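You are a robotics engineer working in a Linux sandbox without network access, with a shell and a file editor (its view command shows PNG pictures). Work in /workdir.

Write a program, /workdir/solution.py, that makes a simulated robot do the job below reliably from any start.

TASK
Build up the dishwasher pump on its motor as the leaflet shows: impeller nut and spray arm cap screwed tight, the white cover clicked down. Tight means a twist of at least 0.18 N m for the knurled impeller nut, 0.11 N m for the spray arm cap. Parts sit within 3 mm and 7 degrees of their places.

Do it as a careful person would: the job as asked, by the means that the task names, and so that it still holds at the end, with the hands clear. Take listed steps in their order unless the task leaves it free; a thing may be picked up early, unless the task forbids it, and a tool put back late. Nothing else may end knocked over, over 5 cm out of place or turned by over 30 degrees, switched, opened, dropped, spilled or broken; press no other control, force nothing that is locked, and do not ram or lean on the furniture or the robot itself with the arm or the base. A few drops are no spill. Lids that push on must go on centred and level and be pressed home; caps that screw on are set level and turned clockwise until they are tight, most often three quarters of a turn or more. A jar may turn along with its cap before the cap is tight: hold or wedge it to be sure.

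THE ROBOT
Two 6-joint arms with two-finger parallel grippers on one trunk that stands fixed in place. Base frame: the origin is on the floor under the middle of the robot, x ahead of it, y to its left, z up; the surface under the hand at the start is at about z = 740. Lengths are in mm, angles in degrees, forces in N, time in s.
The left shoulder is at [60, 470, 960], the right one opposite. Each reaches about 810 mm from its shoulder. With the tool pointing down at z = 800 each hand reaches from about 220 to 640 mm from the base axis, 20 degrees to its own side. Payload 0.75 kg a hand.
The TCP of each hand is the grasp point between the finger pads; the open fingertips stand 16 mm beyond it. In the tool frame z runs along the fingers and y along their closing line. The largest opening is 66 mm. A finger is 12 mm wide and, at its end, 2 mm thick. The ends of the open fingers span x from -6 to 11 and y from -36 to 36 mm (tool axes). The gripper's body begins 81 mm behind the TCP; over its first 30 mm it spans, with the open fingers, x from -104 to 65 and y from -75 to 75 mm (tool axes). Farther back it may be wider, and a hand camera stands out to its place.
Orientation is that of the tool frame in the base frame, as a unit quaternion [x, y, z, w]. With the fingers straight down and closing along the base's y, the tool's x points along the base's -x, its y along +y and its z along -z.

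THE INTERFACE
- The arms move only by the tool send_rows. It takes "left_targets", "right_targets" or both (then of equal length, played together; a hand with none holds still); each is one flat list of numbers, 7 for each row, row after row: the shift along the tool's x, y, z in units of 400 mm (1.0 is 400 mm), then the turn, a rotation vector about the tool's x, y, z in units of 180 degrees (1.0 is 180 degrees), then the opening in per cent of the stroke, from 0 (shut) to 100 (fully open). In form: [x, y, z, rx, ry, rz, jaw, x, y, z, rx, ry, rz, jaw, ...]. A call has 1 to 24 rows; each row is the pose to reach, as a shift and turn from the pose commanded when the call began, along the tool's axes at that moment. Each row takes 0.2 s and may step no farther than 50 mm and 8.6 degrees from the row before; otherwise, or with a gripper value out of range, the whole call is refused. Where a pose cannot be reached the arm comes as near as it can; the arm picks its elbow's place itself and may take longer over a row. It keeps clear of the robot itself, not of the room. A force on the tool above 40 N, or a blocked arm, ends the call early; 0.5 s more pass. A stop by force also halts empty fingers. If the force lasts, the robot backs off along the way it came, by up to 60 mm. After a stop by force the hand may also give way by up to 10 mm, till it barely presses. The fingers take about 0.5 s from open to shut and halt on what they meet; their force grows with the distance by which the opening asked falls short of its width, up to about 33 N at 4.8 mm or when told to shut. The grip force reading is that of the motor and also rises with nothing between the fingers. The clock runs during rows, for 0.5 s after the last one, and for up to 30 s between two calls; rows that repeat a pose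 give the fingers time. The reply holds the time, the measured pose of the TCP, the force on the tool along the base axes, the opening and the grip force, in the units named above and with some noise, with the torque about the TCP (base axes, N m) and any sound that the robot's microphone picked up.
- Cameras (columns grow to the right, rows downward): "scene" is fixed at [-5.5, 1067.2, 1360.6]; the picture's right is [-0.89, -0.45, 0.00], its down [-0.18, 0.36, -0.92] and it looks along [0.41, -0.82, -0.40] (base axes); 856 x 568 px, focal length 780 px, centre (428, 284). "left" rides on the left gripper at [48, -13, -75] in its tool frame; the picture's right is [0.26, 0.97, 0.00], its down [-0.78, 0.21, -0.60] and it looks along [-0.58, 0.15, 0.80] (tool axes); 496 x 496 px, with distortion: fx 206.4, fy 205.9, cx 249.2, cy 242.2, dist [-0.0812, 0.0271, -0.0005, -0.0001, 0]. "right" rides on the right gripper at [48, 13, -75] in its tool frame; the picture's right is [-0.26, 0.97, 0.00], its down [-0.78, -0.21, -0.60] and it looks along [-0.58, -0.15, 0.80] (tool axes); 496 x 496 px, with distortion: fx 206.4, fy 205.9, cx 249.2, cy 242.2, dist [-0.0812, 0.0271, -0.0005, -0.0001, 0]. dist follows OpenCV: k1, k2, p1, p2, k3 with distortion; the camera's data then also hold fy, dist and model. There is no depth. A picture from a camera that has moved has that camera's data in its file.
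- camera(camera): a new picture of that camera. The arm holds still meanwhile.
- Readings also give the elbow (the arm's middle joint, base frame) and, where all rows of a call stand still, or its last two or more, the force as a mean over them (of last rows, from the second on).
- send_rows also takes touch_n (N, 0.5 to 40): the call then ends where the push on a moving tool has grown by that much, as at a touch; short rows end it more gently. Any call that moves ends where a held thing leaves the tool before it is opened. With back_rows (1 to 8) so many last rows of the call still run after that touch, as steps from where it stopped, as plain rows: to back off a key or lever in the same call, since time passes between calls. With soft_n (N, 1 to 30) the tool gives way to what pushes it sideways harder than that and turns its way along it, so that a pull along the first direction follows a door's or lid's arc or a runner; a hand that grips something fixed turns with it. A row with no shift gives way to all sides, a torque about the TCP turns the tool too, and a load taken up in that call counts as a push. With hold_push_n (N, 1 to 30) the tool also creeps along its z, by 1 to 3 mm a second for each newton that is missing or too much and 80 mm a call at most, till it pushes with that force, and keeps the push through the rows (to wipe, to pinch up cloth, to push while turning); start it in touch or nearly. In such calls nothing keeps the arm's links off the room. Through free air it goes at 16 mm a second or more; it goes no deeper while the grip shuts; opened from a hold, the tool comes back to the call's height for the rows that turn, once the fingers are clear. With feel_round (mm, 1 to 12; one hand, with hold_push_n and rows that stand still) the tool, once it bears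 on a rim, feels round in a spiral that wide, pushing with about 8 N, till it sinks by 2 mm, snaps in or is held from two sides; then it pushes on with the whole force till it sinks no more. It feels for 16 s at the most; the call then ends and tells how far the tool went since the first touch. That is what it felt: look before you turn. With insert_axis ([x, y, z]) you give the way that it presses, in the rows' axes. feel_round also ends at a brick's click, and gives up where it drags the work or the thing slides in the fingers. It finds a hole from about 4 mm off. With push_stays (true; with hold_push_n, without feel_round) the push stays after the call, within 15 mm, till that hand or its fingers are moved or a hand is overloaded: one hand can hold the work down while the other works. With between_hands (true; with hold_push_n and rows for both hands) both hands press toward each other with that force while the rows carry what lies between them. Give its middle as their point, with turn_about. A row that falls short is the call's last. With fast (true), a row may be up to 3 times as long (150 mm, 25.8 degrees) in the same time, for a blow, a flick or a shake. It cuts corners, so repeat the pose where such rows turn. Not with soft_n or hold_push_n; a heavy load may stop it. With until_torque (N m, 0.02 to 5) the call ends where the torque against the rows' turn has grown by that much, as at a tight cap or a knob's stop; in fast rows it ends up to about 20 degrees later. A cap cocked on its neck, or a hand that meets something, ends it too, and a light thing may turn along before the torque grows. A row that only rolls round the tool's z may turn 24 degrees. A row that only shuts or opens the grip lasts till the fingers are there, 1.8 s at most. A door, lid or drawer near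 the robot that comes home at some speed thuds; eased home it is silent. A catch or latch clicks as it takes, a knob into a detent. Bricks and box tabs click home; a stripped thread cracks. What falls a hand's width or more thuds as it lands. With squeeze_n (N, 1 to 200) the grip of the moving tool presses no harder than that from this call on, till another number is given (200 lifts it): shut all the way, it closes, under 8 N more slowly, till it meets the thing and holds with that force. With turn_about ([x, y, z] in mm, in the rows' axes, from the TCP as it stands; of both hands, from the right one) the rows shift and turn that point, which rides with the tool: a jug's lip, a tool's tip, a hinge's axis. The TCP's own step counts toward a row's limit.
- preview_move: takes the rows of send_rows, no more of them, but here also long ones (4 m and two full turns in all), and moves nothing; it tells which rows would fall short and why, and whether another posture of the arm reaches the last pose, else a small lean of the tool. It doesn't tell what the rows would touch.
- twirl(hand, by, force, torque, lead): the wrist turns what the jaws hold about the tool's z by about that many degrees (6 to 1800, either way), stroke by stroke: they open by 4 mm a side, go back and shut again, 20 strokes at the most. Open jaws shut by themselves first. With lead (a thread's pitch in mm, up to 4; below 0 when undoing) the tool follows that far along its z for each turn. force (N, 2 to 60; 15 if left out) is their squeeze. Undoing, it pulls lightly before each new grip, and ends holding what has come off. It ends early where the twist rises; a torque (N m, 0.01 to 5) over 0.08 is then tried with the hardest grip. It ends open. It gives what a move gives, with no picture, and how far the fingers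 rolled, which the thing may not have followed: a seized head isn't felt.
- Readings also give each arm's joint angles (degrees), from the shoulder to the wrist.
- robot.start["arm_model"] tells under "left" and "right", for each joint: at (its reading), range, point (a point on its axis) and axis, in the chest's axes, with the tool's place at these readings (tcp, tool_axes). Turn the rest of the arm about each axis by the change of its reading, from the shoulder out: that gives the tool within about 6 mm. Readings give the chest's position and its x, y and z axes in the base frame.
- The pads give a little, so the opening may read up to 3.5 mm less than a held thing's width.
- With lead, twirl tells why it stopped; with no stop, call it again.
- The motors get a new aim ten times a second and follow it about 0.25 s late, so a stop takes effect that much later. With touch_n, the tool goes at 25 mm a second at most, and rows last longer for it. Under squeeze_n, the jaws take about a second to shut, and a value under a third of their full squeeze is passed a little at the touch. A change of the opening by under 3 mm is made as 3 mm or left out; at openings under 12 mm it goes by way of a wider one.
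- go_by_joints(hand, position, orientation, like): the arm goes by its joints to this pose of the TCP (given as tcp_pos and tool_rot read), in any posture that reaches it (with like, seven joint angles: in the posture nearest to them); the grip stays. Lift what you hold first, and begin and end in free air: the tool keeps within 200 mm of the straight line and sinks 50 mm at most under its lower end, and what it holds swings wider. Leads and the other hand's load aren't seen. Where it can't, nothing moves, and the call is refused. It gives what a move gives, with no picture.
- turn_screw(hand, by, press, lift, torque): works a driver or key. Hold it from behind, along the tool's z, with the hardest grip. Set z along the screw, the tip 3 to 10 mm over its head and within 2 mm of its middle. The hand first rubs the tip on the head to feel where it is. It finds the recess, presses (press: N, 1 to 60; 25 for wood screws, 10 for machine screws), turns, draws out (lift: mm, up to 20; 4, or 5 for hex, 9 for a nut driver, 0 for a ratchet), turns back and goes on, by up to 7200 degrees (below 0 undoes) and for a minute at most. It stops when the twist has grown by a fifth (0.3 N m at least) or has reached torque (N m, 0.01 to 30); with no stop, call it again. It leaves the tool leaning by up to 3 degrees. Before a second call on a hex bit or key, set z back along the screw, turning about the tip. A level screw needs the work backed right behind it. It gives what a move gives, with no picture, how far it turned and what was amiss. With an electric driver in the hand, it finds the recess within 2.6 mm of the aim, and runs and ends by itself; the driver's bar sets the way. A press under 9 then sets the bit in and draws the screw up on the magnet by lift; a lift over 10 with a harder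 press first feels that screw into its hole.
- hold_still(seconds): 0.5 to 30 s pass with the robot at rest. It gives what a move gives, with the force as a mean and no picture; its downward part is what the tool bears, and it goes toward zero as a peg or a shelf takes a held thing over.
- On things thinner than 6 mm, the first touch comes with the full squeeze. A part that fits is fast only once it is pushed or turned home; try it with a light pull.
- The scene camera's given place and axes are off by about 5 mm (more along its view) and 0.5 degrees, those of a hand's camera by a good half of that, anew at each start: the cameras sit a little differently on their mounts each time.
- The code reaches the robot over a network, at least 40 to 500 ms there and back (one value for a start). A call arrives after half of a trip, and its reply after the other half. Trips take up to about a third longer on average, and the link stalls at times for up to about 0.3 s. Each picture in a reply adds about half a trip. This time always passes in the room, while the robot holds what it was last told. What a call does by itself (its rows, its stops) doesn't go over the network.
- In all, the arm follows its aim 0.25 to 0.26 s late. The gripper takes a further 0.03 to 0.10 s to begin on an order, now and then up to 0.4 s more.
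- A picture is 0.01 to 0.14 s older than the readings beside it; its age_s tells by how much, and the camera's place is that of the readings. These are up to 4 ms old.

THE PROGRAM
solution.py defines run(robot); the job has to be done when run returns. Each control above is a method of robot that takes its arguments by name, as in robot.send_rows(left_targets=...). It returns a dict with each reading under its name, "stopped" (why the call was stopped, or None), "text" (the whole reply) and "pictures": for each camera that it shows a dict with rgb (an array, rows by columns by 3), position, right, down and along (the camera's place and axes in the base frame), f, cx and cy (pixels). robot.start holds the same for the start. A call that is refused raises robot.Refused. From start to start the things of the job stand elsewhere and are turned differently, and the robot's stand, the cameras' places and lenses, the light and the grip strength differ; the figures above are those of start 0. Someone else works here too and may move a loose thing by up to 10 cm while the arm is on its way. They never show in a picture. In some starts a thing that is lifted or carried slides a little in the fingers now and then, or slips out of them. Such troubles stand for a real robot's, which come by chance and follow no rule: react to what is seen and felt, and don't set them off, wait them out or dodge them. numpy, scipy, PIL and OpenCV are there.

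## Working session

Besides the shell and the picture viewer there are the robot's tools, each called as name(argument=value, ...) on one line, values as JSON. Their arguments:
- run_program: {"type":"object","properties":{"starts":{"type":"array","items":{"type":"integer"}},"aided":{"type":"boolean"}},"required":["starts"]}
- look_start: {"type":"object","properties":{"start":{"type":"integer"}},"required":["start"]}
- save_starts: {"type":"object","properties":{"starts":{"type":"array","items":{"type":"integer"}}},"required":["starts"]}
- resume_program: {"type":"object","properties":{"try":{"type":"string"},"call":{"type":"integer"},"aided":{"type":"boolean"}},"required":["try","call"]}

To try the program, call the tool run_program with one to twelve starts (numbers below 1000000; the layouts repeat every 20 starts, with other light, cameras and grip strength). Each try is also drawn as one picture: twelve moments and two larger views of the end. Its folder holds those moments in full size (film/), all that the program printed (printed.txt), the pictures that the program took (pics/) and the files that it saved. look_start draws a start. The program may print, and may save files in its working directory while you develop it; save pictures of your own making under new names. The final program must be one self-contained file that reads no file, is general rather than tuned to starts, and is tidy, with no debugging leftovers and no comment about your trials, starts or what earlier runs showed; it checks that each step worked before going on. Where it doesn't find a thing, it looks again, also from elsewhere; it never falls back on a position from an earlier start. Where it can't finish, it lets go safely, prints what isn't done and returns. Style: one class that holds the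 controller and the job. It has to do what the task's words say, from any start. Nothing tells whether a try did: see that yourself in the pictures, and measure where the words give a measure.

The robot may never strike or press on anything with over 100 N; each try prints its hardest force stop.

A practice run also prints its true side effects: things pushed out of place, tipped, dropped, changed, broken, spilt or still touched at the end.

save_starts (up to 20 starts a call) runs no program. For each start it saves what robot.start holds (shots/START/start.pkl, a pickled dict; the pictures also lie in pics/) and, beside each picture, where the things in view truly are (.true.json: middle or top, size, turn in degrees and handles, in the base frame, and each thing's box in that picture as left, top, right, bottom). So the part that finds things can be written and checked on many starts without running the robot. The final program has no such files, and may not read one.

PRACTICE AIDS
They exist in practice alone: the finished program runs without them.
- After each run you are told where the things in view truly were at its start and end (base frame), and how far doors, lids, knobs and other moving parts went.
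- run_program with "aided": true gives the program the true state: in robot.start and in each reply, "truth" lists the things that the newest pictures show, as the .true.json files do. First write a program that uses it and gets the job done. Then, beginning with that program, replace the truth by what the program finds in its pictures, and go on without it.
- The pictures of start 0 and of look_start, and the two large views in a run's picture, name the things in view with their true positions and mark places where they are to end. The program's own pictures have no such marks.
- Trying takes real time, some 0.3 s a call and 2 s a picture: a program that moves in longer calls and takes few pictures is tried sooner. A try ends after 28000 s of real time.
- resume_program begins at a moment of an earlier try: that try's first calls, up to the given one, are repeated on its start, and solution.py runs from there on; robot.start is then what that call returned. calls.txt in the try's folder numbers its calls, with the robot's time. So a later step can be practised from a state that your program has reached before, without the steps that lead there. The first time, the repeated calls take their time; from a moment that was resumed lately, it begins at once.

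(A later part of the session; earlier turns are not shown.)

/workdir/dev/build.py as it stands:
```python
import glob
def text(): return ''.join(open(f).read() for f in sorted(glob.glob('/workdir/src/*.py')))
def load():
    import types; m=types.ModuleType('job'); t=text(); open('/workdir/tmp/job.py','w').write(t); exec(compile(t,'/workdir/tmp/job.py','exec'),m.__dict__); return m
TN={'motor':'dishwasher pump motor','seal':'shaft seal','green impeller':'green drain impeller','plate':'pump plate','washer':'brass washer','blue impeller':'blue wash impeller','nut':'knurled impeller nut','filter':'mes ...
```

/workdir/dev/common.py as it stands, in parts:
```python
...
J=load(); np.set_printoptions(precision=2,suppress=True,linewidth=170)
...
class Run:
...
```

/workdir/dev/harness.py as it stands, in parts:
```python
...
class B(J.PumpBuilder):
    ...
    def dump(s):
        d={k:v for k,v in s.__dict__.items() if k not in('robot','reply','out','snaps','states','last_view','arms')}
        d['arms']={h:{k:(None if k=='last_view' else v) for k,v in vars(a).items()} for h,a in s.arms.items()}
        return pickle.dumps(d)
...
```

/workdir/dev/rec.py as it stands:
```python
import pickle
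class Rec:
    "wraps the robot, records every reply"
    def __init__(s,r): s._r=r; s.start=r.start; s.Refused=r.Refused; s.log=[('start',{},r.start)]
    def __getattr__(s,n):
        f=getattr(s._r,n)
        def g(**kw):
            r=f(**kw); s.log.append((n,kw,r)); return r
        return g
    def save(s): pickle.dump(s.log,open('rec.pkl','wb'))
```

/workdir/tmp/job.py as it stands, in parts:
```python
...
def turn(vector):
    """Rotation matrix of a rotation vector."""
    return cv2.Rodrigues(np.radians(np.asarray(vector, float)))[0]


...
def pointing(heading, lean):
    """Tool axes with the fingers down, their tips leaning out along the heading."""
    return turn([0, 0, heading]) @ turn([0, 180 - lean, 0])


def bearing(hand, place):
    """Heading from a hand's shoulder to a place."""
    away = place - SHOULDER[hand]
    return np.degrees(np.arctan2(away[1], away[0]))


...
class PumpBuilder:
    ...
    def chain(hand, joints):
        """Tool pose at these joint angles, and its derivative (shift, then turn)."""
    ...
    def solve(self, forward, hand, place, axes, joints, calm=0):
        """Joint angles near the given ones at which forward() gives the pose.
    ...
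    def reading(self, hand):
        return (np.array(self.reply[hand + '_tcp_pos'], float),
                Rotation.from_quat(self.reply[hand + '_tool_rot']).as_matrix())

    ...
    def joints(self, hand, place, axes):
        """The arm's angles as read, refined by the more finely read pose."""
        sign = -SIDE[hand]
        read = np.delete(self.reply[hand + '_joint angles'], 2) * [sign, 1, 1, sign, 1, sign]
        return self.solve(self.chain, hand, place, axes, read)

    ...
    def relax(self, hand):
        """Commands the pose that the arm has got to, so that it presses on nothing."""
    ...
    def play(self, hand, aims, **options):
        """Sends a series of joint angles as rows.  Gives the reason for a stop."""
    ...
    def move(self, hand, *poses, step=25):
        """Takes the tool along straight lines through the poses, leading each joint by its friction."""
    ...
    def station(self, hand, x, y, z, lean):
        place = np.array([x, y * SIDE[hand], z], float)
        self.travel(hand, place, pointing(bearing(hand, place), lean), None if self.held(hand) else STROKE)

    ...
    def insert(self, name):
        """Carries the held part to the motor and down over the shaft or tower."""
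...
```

```bash
cd /workdir; export OMP_NUM_THREADS=1 OPENBLAS_NUM_THREADS=1
cat > dev/servo2.py <<'E'
from common import *
def data(run):
    R=Run(run); B=R.b; out=[]; pj=None
    for c in sorted(R.D['states']):
        n,kw,r=R.L[c]; d=pickle.loads(R.D['states'][c]); h=kw.get('hand') or [k for k in kw if 'targets' in k][0][:-8]; A=d['arms'][h]
        if n=='send_rows' and pj and not r['stopped'] and len(kw)==1:
            rows=np.array(kw[h+'_targets']).reshape(-1,7); p,F,_=B.chain(h,A['aim']); Q=[A['aim']]
            for row in rows: Q.append(B.solve(B.chain,h,p+F@row[:3]*400,F@J.turn(row[3:6]*180),Q[-1]))
            Jm=B.chain(h,A['joints'])[2]; tau=np.degrees(Jm[:3].T@r[h+'_contact_force'])/1000+Jm[3:].T@r[h+'_wrist_torque']
            out.append(dict(c=c,h=h,q=A['joints'],q0=pj[h],Q=np.array(Q),lead=Q[-1]-A['joints'],tau=tau,t=r['clock'],run=run))
        pj={k:v['joints'] for k,v in d['arms'].items()}
    return out
if __name__=='__main__':
  for d in data(sys.argv[1]):
    if int(sys.argv[2])<=d['c']<=int(sys.argv[3]): print(d['c'],d['h'][0],d['q'][[1,2,4]].round(),'dq',(d['q']-d['q0'])[[1,2,4]],'lead',d['lead'][[1,2,4]],'tau',d['tau'][[1,2,4]])
E
python dev/servo2.py 018_start8 0 135 | sed 's/  */ /g; s/\[ /[/g; s/\b0\././g'
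```

```text
3 r [23. 76. 83.] dq [.04 .04 -.01] lead [-.3 -.03 -.08] tau [-.48 -.18 .1 ]
4 r [22. 80. 79.] dq [-.59 4.02 -3.21] lead [-2.47 .32 -.63] tau [-.15 -1.26 -.86]
6 r [22. 80. 79.] dq [-.04 .07 -.02] lead [-2.43 .25 -.6 ] tau [.28 -.87 -.76]
7 r [41. 47. 79.] dq [18.3 -32.76 -.51] lead [-.33 -.74 .07] tau [.58 1.46 1.15]
9 r [41. 47. 79.] dq [.06 -.14 .08] lead [-.39 -.6 -.01] tau [.93 1.59 1.13]
10 r [33. 59. 89.] dq [-7.88 12.18 10.44] lead [-.49 -.17 -.09] tau [.66 1.41 .88]
12 r [33. 59. 89.] dq [.05 -.1 .05] lead [-.53 -.07 -.14] tau [.11 .57 .46]
13 r [-2. 113. 70.] dq [-35.23 53.97 -19.34] lead [-1.83 .16 -.27] tau [-.39 -1.34 -.63]
15 r [-3. 113. 70.] dq [-.04 .04 -.01] lead [-1.8 .12 -.26] tau [.18 -.42 -.31]
16 r [-34. 135. 60.] dq [-31.91 21.66 -10.54] lead [-1.31 .21 -.27] tau [-.19 -.92 -.43]
17 l [12. 84. 85.] dq [-. .1 -.1] lead [-.54 -.19 -.08] tau [.12 .05 -.04]
18 l [22. 80. 79.] dq [9.87 -3.87 -6.28] lead [-.21 -.92 -.12] tau [.43 1.32 .87]
20 l [22. 80. 79.] dq [.2 -.36 .15] lead [-.41 -.56 -.28] tau [.4 1.33 .83]
21 l [41. 47. 79.] dq [18.34 -32.89 -.39] lead [-.6 -.84 .28] tau [.53 1.35 1.09]
23 l [41. 47. 79.] dq [.14 -.28 .25] lead [-.74 -.56 .02] tau [.47 1.05 .81]
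24 l [32. 60. 89.] dq [-8.65 13.27 10.36] lead [-.07 -1.06 .03] tau [.61 1.57 1.05]
26 l [32. 60. 89.] dq [-.03 .01 -.1 ] lead [-.04 -1.07 .12] tau [.5 1.28 .84]
27 l [-3. 113. 70.] dq [-34.87 52.99 -18.93] lead [-1.69 .14 -.41] tau [-.13 -1.45 -.82]
29 l [-3. 113. 70.] dq [-.03 .05 -.02] lead [-1.67 .09 -.39] tau [-.13 -1. -.52]
30 l [-35. 135. 60.] dq [-32.19 21.73 -10.52] lead [-.8 .11 -.53] tau [-.29 -1.14 -.49]
31 l [-35. 135. 60.] dq [-.09 .21 -.12] lead [-.72 -.1 -.42] tau [-.13 -.7 -.35]
32 l [24. 109. 49.] dq [58.49 -25.75 -10.28] lead [.02 -.13 -.02] tau [-.69 -.71 -.15]
34 l [29. 110. 44.] dq [5.01 .51 -5.5 ] lead [-.02 -.6 -.05] tau [-.12 .24 .25]
36 l [30. 109. 42.] dq [1.47 -.21 -1.43] lead [-.1 -.63 -.41] tau [-.05 .57 .43]
37 l [30. 110. 41.] dq [.3 .14 -.91] lead [.31 .32 -.48] tau [-5.3 -1.64 .63]
38 l [30. 110. 41.] dq [-.01 .01 -.2 ] lead [-1.93 -.06 -.35] tau [.5 .12 -.01]
39 l [30. 110. 41.] dq [-.03 . -.22] lead [-2.13 -.32 .5 ] tau [.67 -.13 -.36]
40 l [30. 110. 42.] dq [-.16 -.04 .59] lead [-2.17 -.38 .25] tau [.83 .47 -.01]
42 l [25. 109. 48.] dq [-4.58 -.39 5.53] lead [-2.29 -.48 -.12] tau [1.02 .68 .01]
44 l [49. 46. 89.] dq [23.38 -62.93 41.25] lead [-.65 -.11 -.28] tau [.9 1.76 1.34]
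46 l [52. 42. 92.] dq [3.09 -4.4 3.26] lead [.16 -.76 -.16] tau [-1.27 .87 1.76]
47 l [52. 42. 92.] dq [.01 -.06 -.6 ] lead [-2.1 -1.04 .13] tau [.53 .18 -.11]
48 l [52. 40. 93.] dq [.02 -1.19 .95] lead [-2.51 -.14 -.51] tau [1.53 1.15 .34]
49 l [52. 41. 92.] dq [-.09 .83 -.63] lead [-2.84 .43 -.55] tau [-.76 -1.85 -1.62]
51 l [51. 44. 90.] dq [-.77 2.48 -2.36] lead [-2.95 .7 -.53] tau [-1.08 -2.18 -1.75]
53 l [51. 45. 89.] dq [-.13 .8 -.94] lead [-1.57 .73 -.57] tau [-1.03 -1.39 -.9 ]
55 l [52. 46. 86.] dq [1.1 1.55 -2.42] lead [-.26 .77 -.25] tau [-2.95 -2.52 -1.01]
57 l [55. 50. 80.] dq [2.69 3.6 -6.31] lead [.33 .43 .38] tau [-3.94 -3.73 -1.7 ]
60 l [55. 50. 80.] dq [.47 -.2 .15] lead [-.44 -.03 .12] tau [-1.16 -.61 -.02]
61 l [55. 50. 81.] dq [-.03 .08 .87] lead [-2.4 -1.02 .54] tau [.32 .2 -.01]
62 l [51. 40. 94.] dq [-4.01 -9.38 12.98] lead [-2.43 -1.5 .54] tau [.94 .74 .25]
63 l [51. 40. 94.] dq [. -.17 .17] lead [-2.43 -1.32 .37] tau [1.03 .51 -.09]
65 l [51. 38. 96.] dq [.09 -1.97 1.88] lead [-2.54 -.89 .04] tau [1.36 1.02 .31]
66 l [21. 109. 53.] dq [-30.53 70.48 -43.11] lead [-.13 .08 -.21] tau [-.6 -.75 -.15]
68 l [25. 110. 47.] dq [4.52 1.56 -6.04] lead [-.08 -.21 .03] tau [-.41 -.1 .04]
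70 l [27. 110. 44.] dq [1.99 -.05 -2.12] lead [-.08 -.62 -.15] tau [-.14 .63 .49]
71 l [28. 110. 43.] dq [.54 -.02 -1.1 ] lead [-.08 -.76 .19] tau [.01 .57 .39]
72 l [28. 110. 44.] dq [-.17 -.11 .21] lead [-2.01 -.78 .32] tau [.18 -.66 -.41]
73 l [27. 110. 44.] dq [-.12 -.03 .26] lead [-2.2 -.77 .19] tau [.67 .24 -.12]
74 l [27. 110. 44.] dq [-.13 -.01 -.11] lead [-2.26 -.62 -.16] tau [.76 .5 .1 ]
76 l [23. 109. 49.] dq [-4.47 -.93 5.61] lead [-2.09 -.56 .19] tau [1.06 .92 .14]
78 l [48. 41. 93.] dq [25.91 -68.38 43.78] lead [-.61 -.87 -.12] tau [.91 1.54 1.2 ]
80 l [50. 44. 89.] dq [1.44 2.83 -3.67] lead [-.1 -.43 .21] tau [-.92 -.75 -.27]
81 l [50. 43. 89.] dq [.09 -.47 .47] lead [-2.44 -.75 .1 ] tau [1.12 1. .42]
82 l [50. 43. 90.] dq [-.17 -.59 .1 ] lead [-3. -.47 -.36] tau [1.37 .67 -.08]
83 l [49. 43. 89.] dq [-.67 .49 -.09] lead [-2.9 .14 -.48] tau [.74 .36 -.09]
85 l [51. 41. 92.] dq [2.19 -2.19 2.2 ] lead [.45 -1.93 .78] tau [.36 .92 .81]
86 l [52. 39. 92.] dq [.13 -1.65 .77] lead [-1.93 -1.81 .63] tau [.92 .85 .39]
87 l [51. 40. 92.] dq [-.19 .67 -.2 ] lead [-1.97 -.2 -.1 ] tau [-1.12 -1.5 -1.02]
88 l [51. 39. 92.] dq [.04 -.41 .16] lead [-2.05 -.54 -.01] tau [1.56 1.52 .78]
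90 l [56. 33. 97.] dq [4.9 -6.39 4.51] lead [-.6 -.25 .08] tau [.7 1.16 .97]
92 l [59. 30. 99.] dq [2.41 -3.53 2.35] lead [-.47 -.67 .4 ] tau [.35 .57 .51]
94 l [61. 26. 101.] dq [2.65 -3.5 1.96] lead [-.69 -.2 .09] tau [.29 .72 .79]
96 l [64. 30. 96.] dq [2.26 3.56 -4.83] lead [-.27 1. -.58] tau [-8.36 -4.94 -.78]
99 l [64. 30. 96.] dq [.26 .38 -.23] lead [-.39 -.13 .11] tau [-1.53 -.73 .08]
100 l [64. 28. 98.] dq [.43 -1.45 1.79] lead [-2.38 -.36 .02] tau [1.09 1.07 .69]
101 l [64. 17. 109.] dq [-.5 -11.69 11.27] lead [-.71 -3.55 1.61] tau [.46 .22 -.04]
102 l [65. 13. 111.] dq [.92 -3.35 1.84] lead [-.53 -2.41 .9 ] tau [.16 .12 .08]
104 l [55. 35. 102.] dq [-10.18 21.43 -9.64] lead [19.92 -45.68 22.54] tau [1.12 .8 .24]
105 l [12. 127. 43.] dq [-42.14 91.83 -58.38] lead [.02 . -.1 ] tau [-.36 -.54 -.1 ]
107 l [18. 127. 36.] dq [5.92 .74 -6.86] lead [.07 .1 -.32] tau [-.59 -.58 -.08]
109 l [20. 127. 34.] dq [1.88 .12 -2.26] lead [-.04 -.56 -.06] tau [-.11 .48 .35]
110 l [21. 127. 34.] dq [.63 -.23 -.41] lead [.2 -.46 -.55] tau [-1.37 1.12 1.02]
111 l [21. 127. 33.] dq [-.08 .28 -.91] lead [-1.97 .17 -.05] tau [.17 -1.03 -.58]
112 l [20. 127. 33.] dq [-.44 -.02 .47] lead [-1.8 -.56 .18] tau [.55 .43 .04]
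113 l [21. 127. 33.] dq [.43 -.03 -.04] lead [.28 -.69 .26] tau [-1.7 .38 .78]
115 l [15. 127. 40.] dq [-5.67 -.25 6.6 ] lead [-1.93 -.68 -.01] tau [1.14 .71 -.04]
117 l [48. 47. 88.] dq [32.78 -79.55 47.66] lead [.05 -1.54 .39] tau [.4 .85 .71]
119 l [50. 45. 88.] dq [1.7 -2.36 .15] lead [-.02 -1.81 .59] tau [1.28 2.12 1.54]
120 l [50. 47. 87.] dq [-.19 1.99 -1.15] lead [-2.08 -1.44 .82] tau [.05 -1.04 -1.12]
121 l [50. 45. 88.] dq [. -1.44 1.14] lead [-2.47 -1.8 .66] tau [1.24 .66 . ]
122 l [50. 45. 87.] dq [-.12 -.84 -.67] lead [-2.74 -1.31 .35] tau [1.16 .85 .25]
124 l [52. 50. 82.] dq [2.1 5.17 -5.11] lead [.02 -.07 -.43] tau [-4.07 -1.81 .47]
125 l [52. 50. 82.] dq [.03 .23 -.44] lead [-2.26 -1.05 -.27] tau [.87 1. .62]
126 l [52. 49. 82.] dq [-. -1.1 .45] lead [-2.82 -.59 -.15] tau [1.76 1.52 .57]
127 l [51. 50. 82.] dq [-.34 .7 -.26] lead [-3.03 .1 -.19] tau [.3 -1.48 -1.66]
129 l [50. 51. 80.] dq [-.99 1.89 -1.66] lead [-2.99 .04 -.13] tau [-.08 -1.53 -1.45]
130 l [50. 51. 80.] dq [-.29 -.4 .22] lead [-2.94 -.31 -.24] tau [.65 -.52 -.82]
131 l [51. 51. 80.] dq [.62 .2 -.29] lead [-.1 .24 -.15] tau [-8.29 -4.91 -.42]
132 l [51. 51. 80.] dq [-.07 .09 .01] lead [-2.19 -.6 .22] tau [.8 .53 .07]
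134 l [51. 51. 80.] dq [.03 -.3 .12] lead [-2.74 -.36 -.49] tau [1.15 .95 .34]
135 l [50. 52. 79.] dq [-.44 .64 -.66] lead [-2.93 .06 -.17] tau [.43 -.49 -.76]
```

```bash
cd /workdir; cat > solution.py <<'E'
import sys; sys.path.insert(0,'/workdir/dev')
import harness; from harness import J,np,pickle
def job(b):
    out=[]
    for h in J.HANDS: b.relax(h)
    b.station('right',*J.PARK); h='left'; arm=b.arms[h]
    def go(p,R,tag,n=1):
        q=b.solve(b.chain,h,p,R,arm.aim); b.play(h,[q]*n); out.append((tag,b.reply['clock'],q,arm.joints.copy(),p,R,b.reading(h),b.reply[h+'_contact_force']))
    for lean in(0,15):
        p=np.array([375,10,940.]); R=J.pointing(J.bearing(h,p),lean); rad=R[:,1][[1,0,2]]*[1,-1,0]; tan=R[:,1]
        b.move(h,(p+20*J.UP,R)); b.move(h,(p,R)); p,R,_=b.chain(h,arm.aim)
        for i in range(25): go(p,R,f'still{lean}')
        for i in range(20): p=p-2*J.UP; go(p,R,f'down{lean}',2)
        for s in(1,-1,1):
            for i in range(8): p=p+s*.7*rad; go(p,R,f'rad{lean}',2)
        for s in(1,-1,1):
            for i in range(8): p=p+s*1.*tan; go(p,R,f'tan{lean}',2)
        for i in range(14): p=p+3*J.UP; go(p,R,f'up{lean}',2)
        for i in range(14): p=p-3*J.UP; go(p,R,f'dn{lean}',2)
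    pickle.dump(out,open('servo.pkl','wb'))
def run(robot): harness.run(robot,job)
E
cat tools/plot.py | head -30
```

```text
import numpy as np
from PIL import Image,ImageDraw
COL=[(220,0,0),(0,150,0),(0,0,230),(200,140,0),(170,0,170),(0,160,160),(0,0,0),(120,120,120)]
def plots(panels,out,cols=1,w=1400,h=160):
    "panels: list of (title,[ (x,y) or y ...])"
    W=Image.new('RGB',(w*cols,h*((len(panels)+cols-1)//cols)),'white'); d=ImageDraw.Draw(W)
    for k,(t,S) in enumerate(panels):
        S=[(np.asarray(s[0],float),np.asarray(s[1],float)) if isinstance(s,tuple) else (np.arange(len(s)),np.asarray(s,float)) for s in S]
        X=np.concatenate([s[0] for s in S]);Y=np.concatenate([s[1] for s in S]); x0,x1,y0,y1=X.min(),X.max()+1e-9,Y.min(),Y.max()+1e-9
        ox,oy=w*(k%cols),h*(k//cols); d.rectangle((ox+40,oy+12,ox+w-5,oy+h-14),outline=(180,180,180)); d.text((ox+45,oy),t,fill=0)
        f=lambda x,y:(ox+40+(x-x0)/(x1-x0)*(w-45),oy+h-14-(y-y0)/(y1-y0)*(h-26))
        for y in np.linspace(y0,y1,5): d.text((ox+1,f(x0,y)[1]-5),f'{y:.2f}',fill=0); d.line([f(x0,y),f(x1,y)],fill=(230,230,230))
        for x in np.linspace(x0,x1,5): d.text((f(x,y0)[0]-15,oy+h-13),f'{x:.1f}',fill=0)
        for i,(x,y) in enumerate(S):
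            P=[f(a,b) for a,b in zip(x,y)]; d.line(P,fill=COL[i%8])
            for a,b in P: d.ellipse((a-1.5,b-1.5,a+1.5,b+1.5),fill=COL[i%8])
    W.save(out)
```

run_program(starts=[28], aided=true)

```text
start 28: the program ran to its end; ended at 246 s after 250 calls; force stops 0; side effects: none; picture: runs/019_start28/film.png
truly, at the start (base frame, mm): dishwasher pump motor middle [372.0, 11.0, 801.0], turned -97.0 degrees; shaft seal middle [321.0, 179.0, 748.0], turned -92.0 degrees; green drain impeller middle [391.0, 270.0, 758.0], turned -63.0 degrees; pump plate middle [366.0, 398.0, 750.0], turned -50.0 degrees; brass washer middle [391.0, 177.0, 748.0], turned -92.0 degrees; blue wash impeller middle [476.0, 205.0, 754.0], turned -92.0 degrees; mesh filter middle [510.0, 354.0, 766.0], turned -92.0 degrees; red bearing ring middle [373.0, -165.0, 748.0], turned -91.0 degrees; red bearing ring middle [322.0, -278.0, 748.0], turned 25.0 degrees; spray arm middle [399.0, -351.0, 753.0], turned -1.0 degrees; knurled impeller nut middle [556.0, 203.0, 750.0], turned -92.0 degrees; pump cover middle [482.0, -208.0, 795.0], turned -91.0 degrees; spray arm cap middle [292.0, -204.0, 757.0], turned -91.0 degrees; spray arm tray middle [401.0, -266.0, 746.0], turned -91.0 degrees; wide pump tray middle [439.0, 291.0, 746.0], turned -92.0 degrees
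truly, at the end (base frame, mm): dishwasher pump motor middle [372.0, 11.0, 801.0], turned -97.0 degrees; shaft seal middle [321.0, 179.0, 748.0], turned -92.0 degrees; green drain impeller middle [391.0, 270.0, 758.0], turned -63.0 degrees; pump plate middle [366.0, 398.0, 750.0], turned -50.0 degrees; brass washer middle [391.0, 177.0, 748.0], turned -92.0 degrees; blue wash impeller middle [476.0, 205.0, 754.0], turned -92.0 degrees; mesh filter middle [510.0, 354.0, 766.0], turned -92.0 degrees; red bearing ring middle [373.0, -165.0, 748.0], turned -91.0 degrees; red bearing ring middle [322.0, -278.0, 748.0], turned 25.0 degrees; spray arm middle [399.0, -351.0, 753.0], turned -1.0 degrees; knurled impeller nut middle [556.0, 203.0, 750.0], turned -92.0 degrees; pump cover middle [482.0, -208.0, 795.0], turned -91.0 degrees; spray arm cap middle [292.0, -204.0, 757.0], turned -91.0 degrees; spray arm tray middle [401.0, -266.0, 746.0], turned -91.0 degrees; wide pump tray middle [439.0, 291.0, 746.0], turned -92.0 degrees; pump leaflet middle [720.0, -2.0, 873.0], turned -90.0 degrees
calls 251 clock 246.1 cpu 1
```

```bash
cd /workdir && wc -l src/*.py && cat src/a_head.py src/b_model.py
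```

```text
  212 src/a_head.py
  113 src/b_model.py
  328 src/c_vision.py
  181 src/d_motion.py
  265 src/e_job.py
 1099 total
"""Builds up the dishwasher pump on its motor.

Every part is round, so it is found and measured by fitting its circles to the
edges in the hand cameras' pictures.  One Kalman filter holds the poses of the
parts together with the errors of both arms, so each picture also calibrates
the arm that took it.  Lengths are in mm, angles in degrees, forces in N.
"""
import itertools
from types import SimpleNamespace as Record

import cv2
import numpy as np
from scipy.spatial.transform import Rotation

UP = np.array([0., 0., 1.])
HANDS = ('left', 'right')

# The arms.
SIDE = {'left': 1, 'right': -1}
SHOULDER = {hand: np.array([60., 470. * SIDE[hand], 960.]) for hand in HANDS}
LINKS = np.array([[0, 0, 0], [59.5, 0, 300], [0, 0, 300], [0, 0, 0], [0, 0, 199.75], [0, 0, 0]])
JOINT_AXES = (2, 1, 1, 2, 1, 2)
REACH = 588                     # shoulder to wrist, with the elbow still a little bent
# How far a command must lead each joint to move it up or down against friction.
LEAD = np.array([[.18, .55, .35, .2, .15, .2], [-.18, -1.7, -.4, -.2, -.15, -.2]])
# Spread of an arm's errors: joint zeros, shift and tilt of its base, play at the tool.
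ARM_SPREAD = np.array([1, 1, 1, 3.5, 2, 2, 4, 4, 3, .5, .5, .2, .2, .2, .6, .6, .6])

# One finger in the tool frame with the jaws shut: its sharp edges and its bulk.
FINGER_EDGES = (((-1, .01, 15.3), (4, -.09, 16.1), 5),
                ((-19.13, 4.93, -34), (-2.39, .27, 13), 30),
                ((8.95, 4.35, 12), (13.57, 13.37, -10), 25))
FINGER_HULLS = (((8, 0, 16.8), (8, 2.4, 16.8), (-1.7, 0, 15.1), (-1.7, 2.4, 15.1),
                 (-23, 6, -45), (-23, 45, -45), (17, 5, -27), (17.3, 20.5, -27)),
                tuple((x, y, z) for y in (5.5, 45) for x, z in (
                    (17, -25), (27, -30), (32, -40), (28, -52), (-22, -45), (-30, -70), (10, -70))))
FINGER_TIP = np.array([3., 0., 16.])
STROKE = 66.

TABLE, TRAY = 740., 744.
SEEN = .28                      # least fit of an outline at which a thing counts as seen

# The things, measured from the middle of their foot.
#   tubes    solid rings (inner radius, outer radius, bottom, top)
#   circles  sharp edges (radius, height); a negative radius is the edge of a hollow
#   walls    upright outlines (radius, bottom, top)
#   face     a circle on a plain upper face, and the colour there
SHAPES = {
    'motor': Record(
        tubes=((0, 62, 0, 42), (0, 69.8, 42, 46.5), (67, 69.8, 46.5, 56), (34.2, 37.7, 46.5, 70.2),
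               (0, 5, 46.5, 111), (0, 3.8, 111, 123)),
        circles=((69.8, 56), (-67, 56), (37.7, 70.2), (-34.2, 70.2), (3.8, 123)),
        walls=(), face=(52, 46.5), colour='black'),
    'seal': Record(
        tubes=((5.45, 14, 1.2, 8.6),), circles=((14, 9), (14.1, 1.2), (-5.45, 8.5)),
        walls=((14.1, 1, 9),), face=(9.7, 9), colour='black'),
    'green impeller': Record(
        tubes=((5.3, 28.3, 0, 2), (5.3, 9.3, 2, 28.7)),
        circles=((28.4, 2.2), (9.4, 28.7), (-5.2, 28.8)),
        walls=(), face=(20, 3), colour='green'),
    'plate': Record(
        tubes=((10.7, 46, 0, 3), (38, 40.5, 3, 8.6), (10.7, 16.7, 3, 12.4)),
        circles=((46, 3.2), (-38, 8.7), (16.7, 12.3), (-10.7, 12.7)),
        walls=(), face=(28, 3), colour='pale'),
    'washer': Record(
        tubes=((5.6, 10.6, .8, 7.7),), circles=((10.5, 8), (10.8, .8), (-5.6, 7.6)),
        walls=((10.7, 1, 8),), face=(8.3, 8), colour='yellow'),
    'blue impeller': Record(
        tubes=((5.3, 30, 0, 1.5), (5.3, 9.3, 1.5, 20)),
        circles=((30.1, 1.5), (9.3, 20), (-5.25, 20)),
        walls=(), face=(20, 3), colour='blue'),
    'nut': Record(
        tubes=((4.3, 12.5, .7, 11.4),), circles=((12.5, 12), (12.7, .7), (-4.25, 11.3)),
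        walls=((12.5, 1, 12),), face=(8.5, 12), colour='pale'),
    'filter': Record(
        tubes=((61.5, 65.3, 0, 45),), circles=((65.3, 45), (-61.5, 45)),
        walls=(), face=(63.3, 45), colour='pale'),
    'cover': Record(
        tubes=((0, 46.2, 0, 50), (0, 44.9, 50, 55), (8.5, 12, 55, 101.2)),
        circles=((44.9, 55), (46.3, 0), (12, 101.6), (-8.5, 101)),
        walls=((46.2, 0, 50), (12.2, 64, 100)), face=(32, 56), colour='pale'),
    'ring': Record(
        tubes=((13.3, 19.9, 1.2, 7.7),), circles=((19.8, 8), (20.1, 1.3), (-13.3, 7.5), (-13.2, 1.2)),
        walls=((20, 1, 8),), face=(16.6, 8), colour='red'),
    'spray arm': Record(
        tubes=((13.3, 24.7, .9, 17.2),), circles=((24.7, 17.8), (-13.2, 17), (-13.3, .9)),
        walls=(), face=(19, 18), colour='pale'),
    'cap': Record(
        tubes=((0, 19.6, 2, 15), (0, 16.9, 15, 22)), circles=((16.9, 22), (19.7, 2)),
        walls=((19.7, 2, 15),), face=(10, 23), colour='black'),
}
SHAPES['lower ring'] = SHAPES['upper ring'] = SHAPES.pop('ring')
BLADE_EDGE = np.linspace((32, 17, 13), (140, 11, 13), 28)      # of the spray arm

# The parts in the leaflet's order.
#   width, grip   how wide the part is between the pads, and the fingertips' height over its foot
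#   onto, mouth   what it goes over, and the height at which it begins to
#   let_go, seat  heights of its foot when the fingers open, and when it is in place
PARTS = {name: Record(hand=hand, width=width, grip=grip, onto=onto, mouth=mouth, let_go=let_go, seat=seat)
         for name, hand, width, grip, onto, mouth, let_go, seat in (
             ('seal', 'left', 28, 1.5, 'motor', 123, 56, 46),
             ('green impeller', 'left', 19, 17, 'motor', 123, 60, 55),
             ('plate', 'left', 33.5, 4.5, 'motor', 84, 73, 70),
             ('washer', 'left', 22, 1.5, 'motor', 123, 88, 84),
             ('blue impeller', 'left', 18.5, 13, 'motor', 123, 96, 92),
             ('nut', 'left', 25.5, 2.5, 'motor', 123, 118.5, 112),
             ('filter', 'left', 3.8, 29, 'motor', 56, 47.5, 46),
             ('cover', 'right', 24.5, 62, 'motor', 86, 78.5, 74),
             ('lower ring', 'right', 40, 1.5, 'cover', 176, 137, 133),
             ('spray arm', 'right', 50, 5, 'cover', 176, 144, 141),
             ('upper ring', 'right', 40, 1.5, 'cover', 176, 162, 159),
             ('cap', 'right', 39.5, 6, 'cover', 177, 173.5, 167))}
# Twist at which the turning of a screwed part ends, in N m; the task asks for 0.18 and 0.11.
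TWIST = {'nut': .3, 'cap': .2}

# Where each hand looks from (x, y to its own side, z, lean), first and when something is missing.
SURVEY = ((380, 140, 960, 0), (540, 130, 980, 15), (560, 380, 980, 0), (380, 400, 960, 0))
SEARCH = ((300, 250, 980, 0), (470, 260, 960, 0), (580, 250, 960, 15), (420, 30, 990, 15),
          (480, 480, 960, 0))
PARK = (300, 420, 1000, 20)


class Trouble(Exception):
    """A step did not go as it should."""


def radius_of(name):
    return max(tube[1] for tube in SHAPES[name].tubes)


def turn(vector):
    """Rotation matrix of a rotation vector."""
    return cv2.Rodrigues(np.radians(np.asarray(vector, float)))[0]


def turn_of(matrix):
    """Rotation vector of a rotation matrix."""
    return Rotation.from_matrix(matrix).as_rotvec(degrees=True)


def pointing(heading, lean):
    """Tool axes with the fingers down, their tips leaning out along the heading."""
    return turn([0, 0, heading]) @ turn([0, 180 - lean, 0])


def bearing(hand, place):
    """Heading from a hand's shoulder to a place."""
    away = place - SHOULDER[hand]
    return np.degrees(np.arctan2(away[1], away[0]))


def stretch(hand, place, axes):
    """Distance from shoulder to wrist with the tool at this pose."""
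    return np.linalg.norm(place - axes @ LINKS[4] - SHOULDER[hand])


def least_lean(hand, place, heading=None):
    """How far the tool has to lean to reach a place."""
    heading = bearing(hand, place) if heading is None else heading
    return next((lean for lean in range(60) if stretch(hand, place, pointing(heading, lean)) <= REACH), 60)


def top_of(name):
    return max(tube[3] for tube in SHAPES[name].tubes)


def unit(vectors):
    return vectors / (np.linalg.norm(vectors, axis=-1, keepdims=True) + 1e-12)


def circle(radius, height, count):
    angle = np.arange(count) * 2 * np.pi / count
    return np.c_[radius * np.cos(angle), radius * np.sin(angle), np.full(count, height)]


def sample(image, pixels, mode=cv2.INTER_LINEAR):
    """The image at a two-dimensional array of pixel positions."""
    return cv2.remap(image, pixels.astype(np.float32), None, mode)


def edge_field(image):
    """Each pixel's edge direction, as its doubled angle, fading to zero off an edge."""
    gx = cv2.Sobel(image, cv2.CV_32F, 1, 0, scale=1 / 8)
    gy = cv2.Sobel(image, cv2.CV_32F, 0, 1, scale=1 / 8)
    power = (gx * gx + gy * gy).mean(2)
    field = np.dstack([(gx * gx - gy * gy).mean(2), 2 * (gx * gy).mean(2)])
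    return field / (cv2.dilate(power, np.ones((3, 3), np.uint8)) + 2.5)[..., None]


def doubled(normals):
    return np.stack([normals[..., 0] ** 2 - normals[..., 1] ** 2,
                     2 * normals[..., 0] * normals[..., 1]], -1)


def blocked(points, eye, tubes, margin):
    """Whether the tubes, shrunk by the margin, stand between each point and the eye."""
    ray = eye - points
    rise = np.where(np.abs(ray[:, 2]) < 1e-6, 1e-6, ray[:, 2])
    a = (ray[:, :2] ** 2).sum(1) + 1e-12
    b = (points[:, :2] * ray[:, :2]).sum(1)
    c = (points[:, :2] ** 2).sum(1)
    hit = np.zeros(len(points), bool)
    for inner, outer, bottom, top in tubes:
        ends = np.sort(np.clip((np.array([[bottom + margin], [top - margin]]) - points[:, 2]) / rise,
                               0, 1), 0)
        along = np.vstack([ends, np.clip(-b / a, *ends)])
        radius = np.sqrt(np.maximum(a * along ** 2 + 2 * b * along + c, 0))
        hit |= ((ends[1] > ends[0]) & (radius[2] < outer - margin)
                & (radius[:2].max(0) > (inner + margin if inner else -1)))
    return hit


class PumpBuilder:
    """The robot's controller and the job."""

    def __init__(self, robot):
        self.robot = robot
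        self.reply = robot.start
        # The belief: a block of errors for each arm, then place and tilt of each thing.
        sizes = [(hand, len(ARM_SPREAD)) for hand in HANDS] + [(name, 5) for name in SHAPES]
        ends = np.cumsum([size for _, size in sizes])
        self.slot = {key: np.arange(end - size, end) for (key, size), end in zip(sizes, ends)}
        self.state = np.zeros(ends[-1])
        self.cov = np.eye(ends[-1])
        self.support = {}           # what carries each known thing: 'table', 'motor' or a hand
        self.attitude = {}          # of a held thing, in the tool frame
        self.spots = {}             # where each part was last seen lying
        self.sounds = ''
        self.arms = {}
        for hand in HANDS:
            self.forget(hand, 0, ARM_SPREAD)
            place, axes = self.reading(hand)
            lens_place, lens_axes = self.lens_reading(robot.start['pictures'][hand])
            mount = (axes.T @ (lens_place - place), axes.T @ lens_axes)
            self.arms[hand] = Record(given_mount=mount, mount=mount, jaw=100., aim=None, last_view=None,
                                     joints=self.joints(hand, place, axes))

    # ------------------------------------------------------------------ kinematics

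    @staticmethod
    def chain(hand, joints):
        """Tool pose at these joint angles, and its derivative (shift, then turn)."""
        place, axes, hinges, pivots = SHOULDER[hand], np.eye(3), [], []
        for angle, axis, link in zip(joints, JOINT_AXES, LINKS):
            hinges.append(axes[:, axis])
            pivots.append(place)
            axes = axes @ turn(np.eye(3)[axis] * angle)
            place = place + axes @ link
        return place, axes, np.c_[np.radians(np.cross(hinges, place - np.array(pivots))), hinges].T

    def solve(self, forward, hand, place, axes, joints, calm=0):
        """Joint angles near the given ones at which forward() gives the pose.

        calm keeps the forearm from rolling far where the wrist is nearly straight.
        """
        weight, calm = np.array([1, 1, 1, 3, 3, 3]), calm * np.eye(6)[3]
        for _ in range(8):
            at, frame = forward(hand, joints)[:2]
            slope = self.chain(hand, joints)[2] * weight[:, None]
            miss = np.r_[place - at, turn_of(axes @ frame.T)] * weight
            step = np.linalg.solve(slope.T @ slope + np.diag(calm + .05), slope.T @ miss - calm * joints)
            joints = joints + step / max(1, np.abs(step).max() / 20)
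            if np.abs(step).max() < .005:
                break
        return joints

    def reading(self, hand):
        return (np.array(self.reply[hand + '_tcp_pos'], float),
                Rotation.from_quat(self.reply[hand + '_tool_rot']).as_matrix())

    @staticmethod
    def lens_reading(picture):
        left, _, right = np.linalg.svd(np.c_[picture['right'], picture['down'], picture['along']])
        return np.array(picture['position'], float), left @ right

    def joints(self, hand, place, axes):
        """The arm's angles as read, refined by the more finely read pose."""
        sign = -SIDE[hand]
        read = np.delete(self.reply[hand + '_joint angles'], 2) * [sign, 1, 1, sign, 1, sign]
        return self.solve(self.chain, hand, place, axes, read)

    def tool(self, hand, joints=None, state=None):
        """Where the tool truly is when its joints read like this."""
        error = (self.state if state is None else state)[self.slot[hand]]
        joints = self.arms[hand].joints if joints is None else joints
        place, axes, _ = self.chain(hand, joints + error[:6])
        base = turn([error[9], error[10], 0])
        place = SHOULDER[hand] + error[6:9] + base @ (place - SHOULDER[hand])
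        axes = base @ axes
        return place + axes @ error[14:17], axes @ turn(error[11:14])

    # ------------------------------------------------------------------ belief

    def forget(self, key, value, spread):
        """Starts a block of the belief afresh."""
        slot = self.slot[key]
        self.state[slot] = value
        self.cov[slot, :] = self.cov[:, slot] = 0
        self.cov[slot, slot] = np.square(spread)

    def loosen(self, key, spread):
        self.cov[self.slot[key], self.slot[key]] += np.square(spread)

    def pose(self, name, state=None):
        """Middle of a thing's foot, and its axes."""
        state = self.state if state is None else state
        own = state[self.slot[name]]
        place, axes, support = own[:3], turn([own[3], own[4], 0]), self.support[name]
        if support == 'motor':
            return place + state[self.slot['motor']][:3], axes
        if support in HANDS:
            origin, frame = self.tool(support, state=state)
            frame = frame @ self.attitude[name]
            return origin + frame @ place, frame @ axes
        return place.copy(), axes

    def foot(self, name):
        return self.pose(name)[0]

    def lay(self, name, place, spread=15):
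        """Notes a thing as standing loose near this place."""
        self.support[name] = 'table'
        height, slack = (TABLE, .01) if name == 'motor' else (TRAY, 1.2)
        self.forget(name, [place[0], place[1], height, 0, 0], [spread, spread, slack, .1, .1])
```

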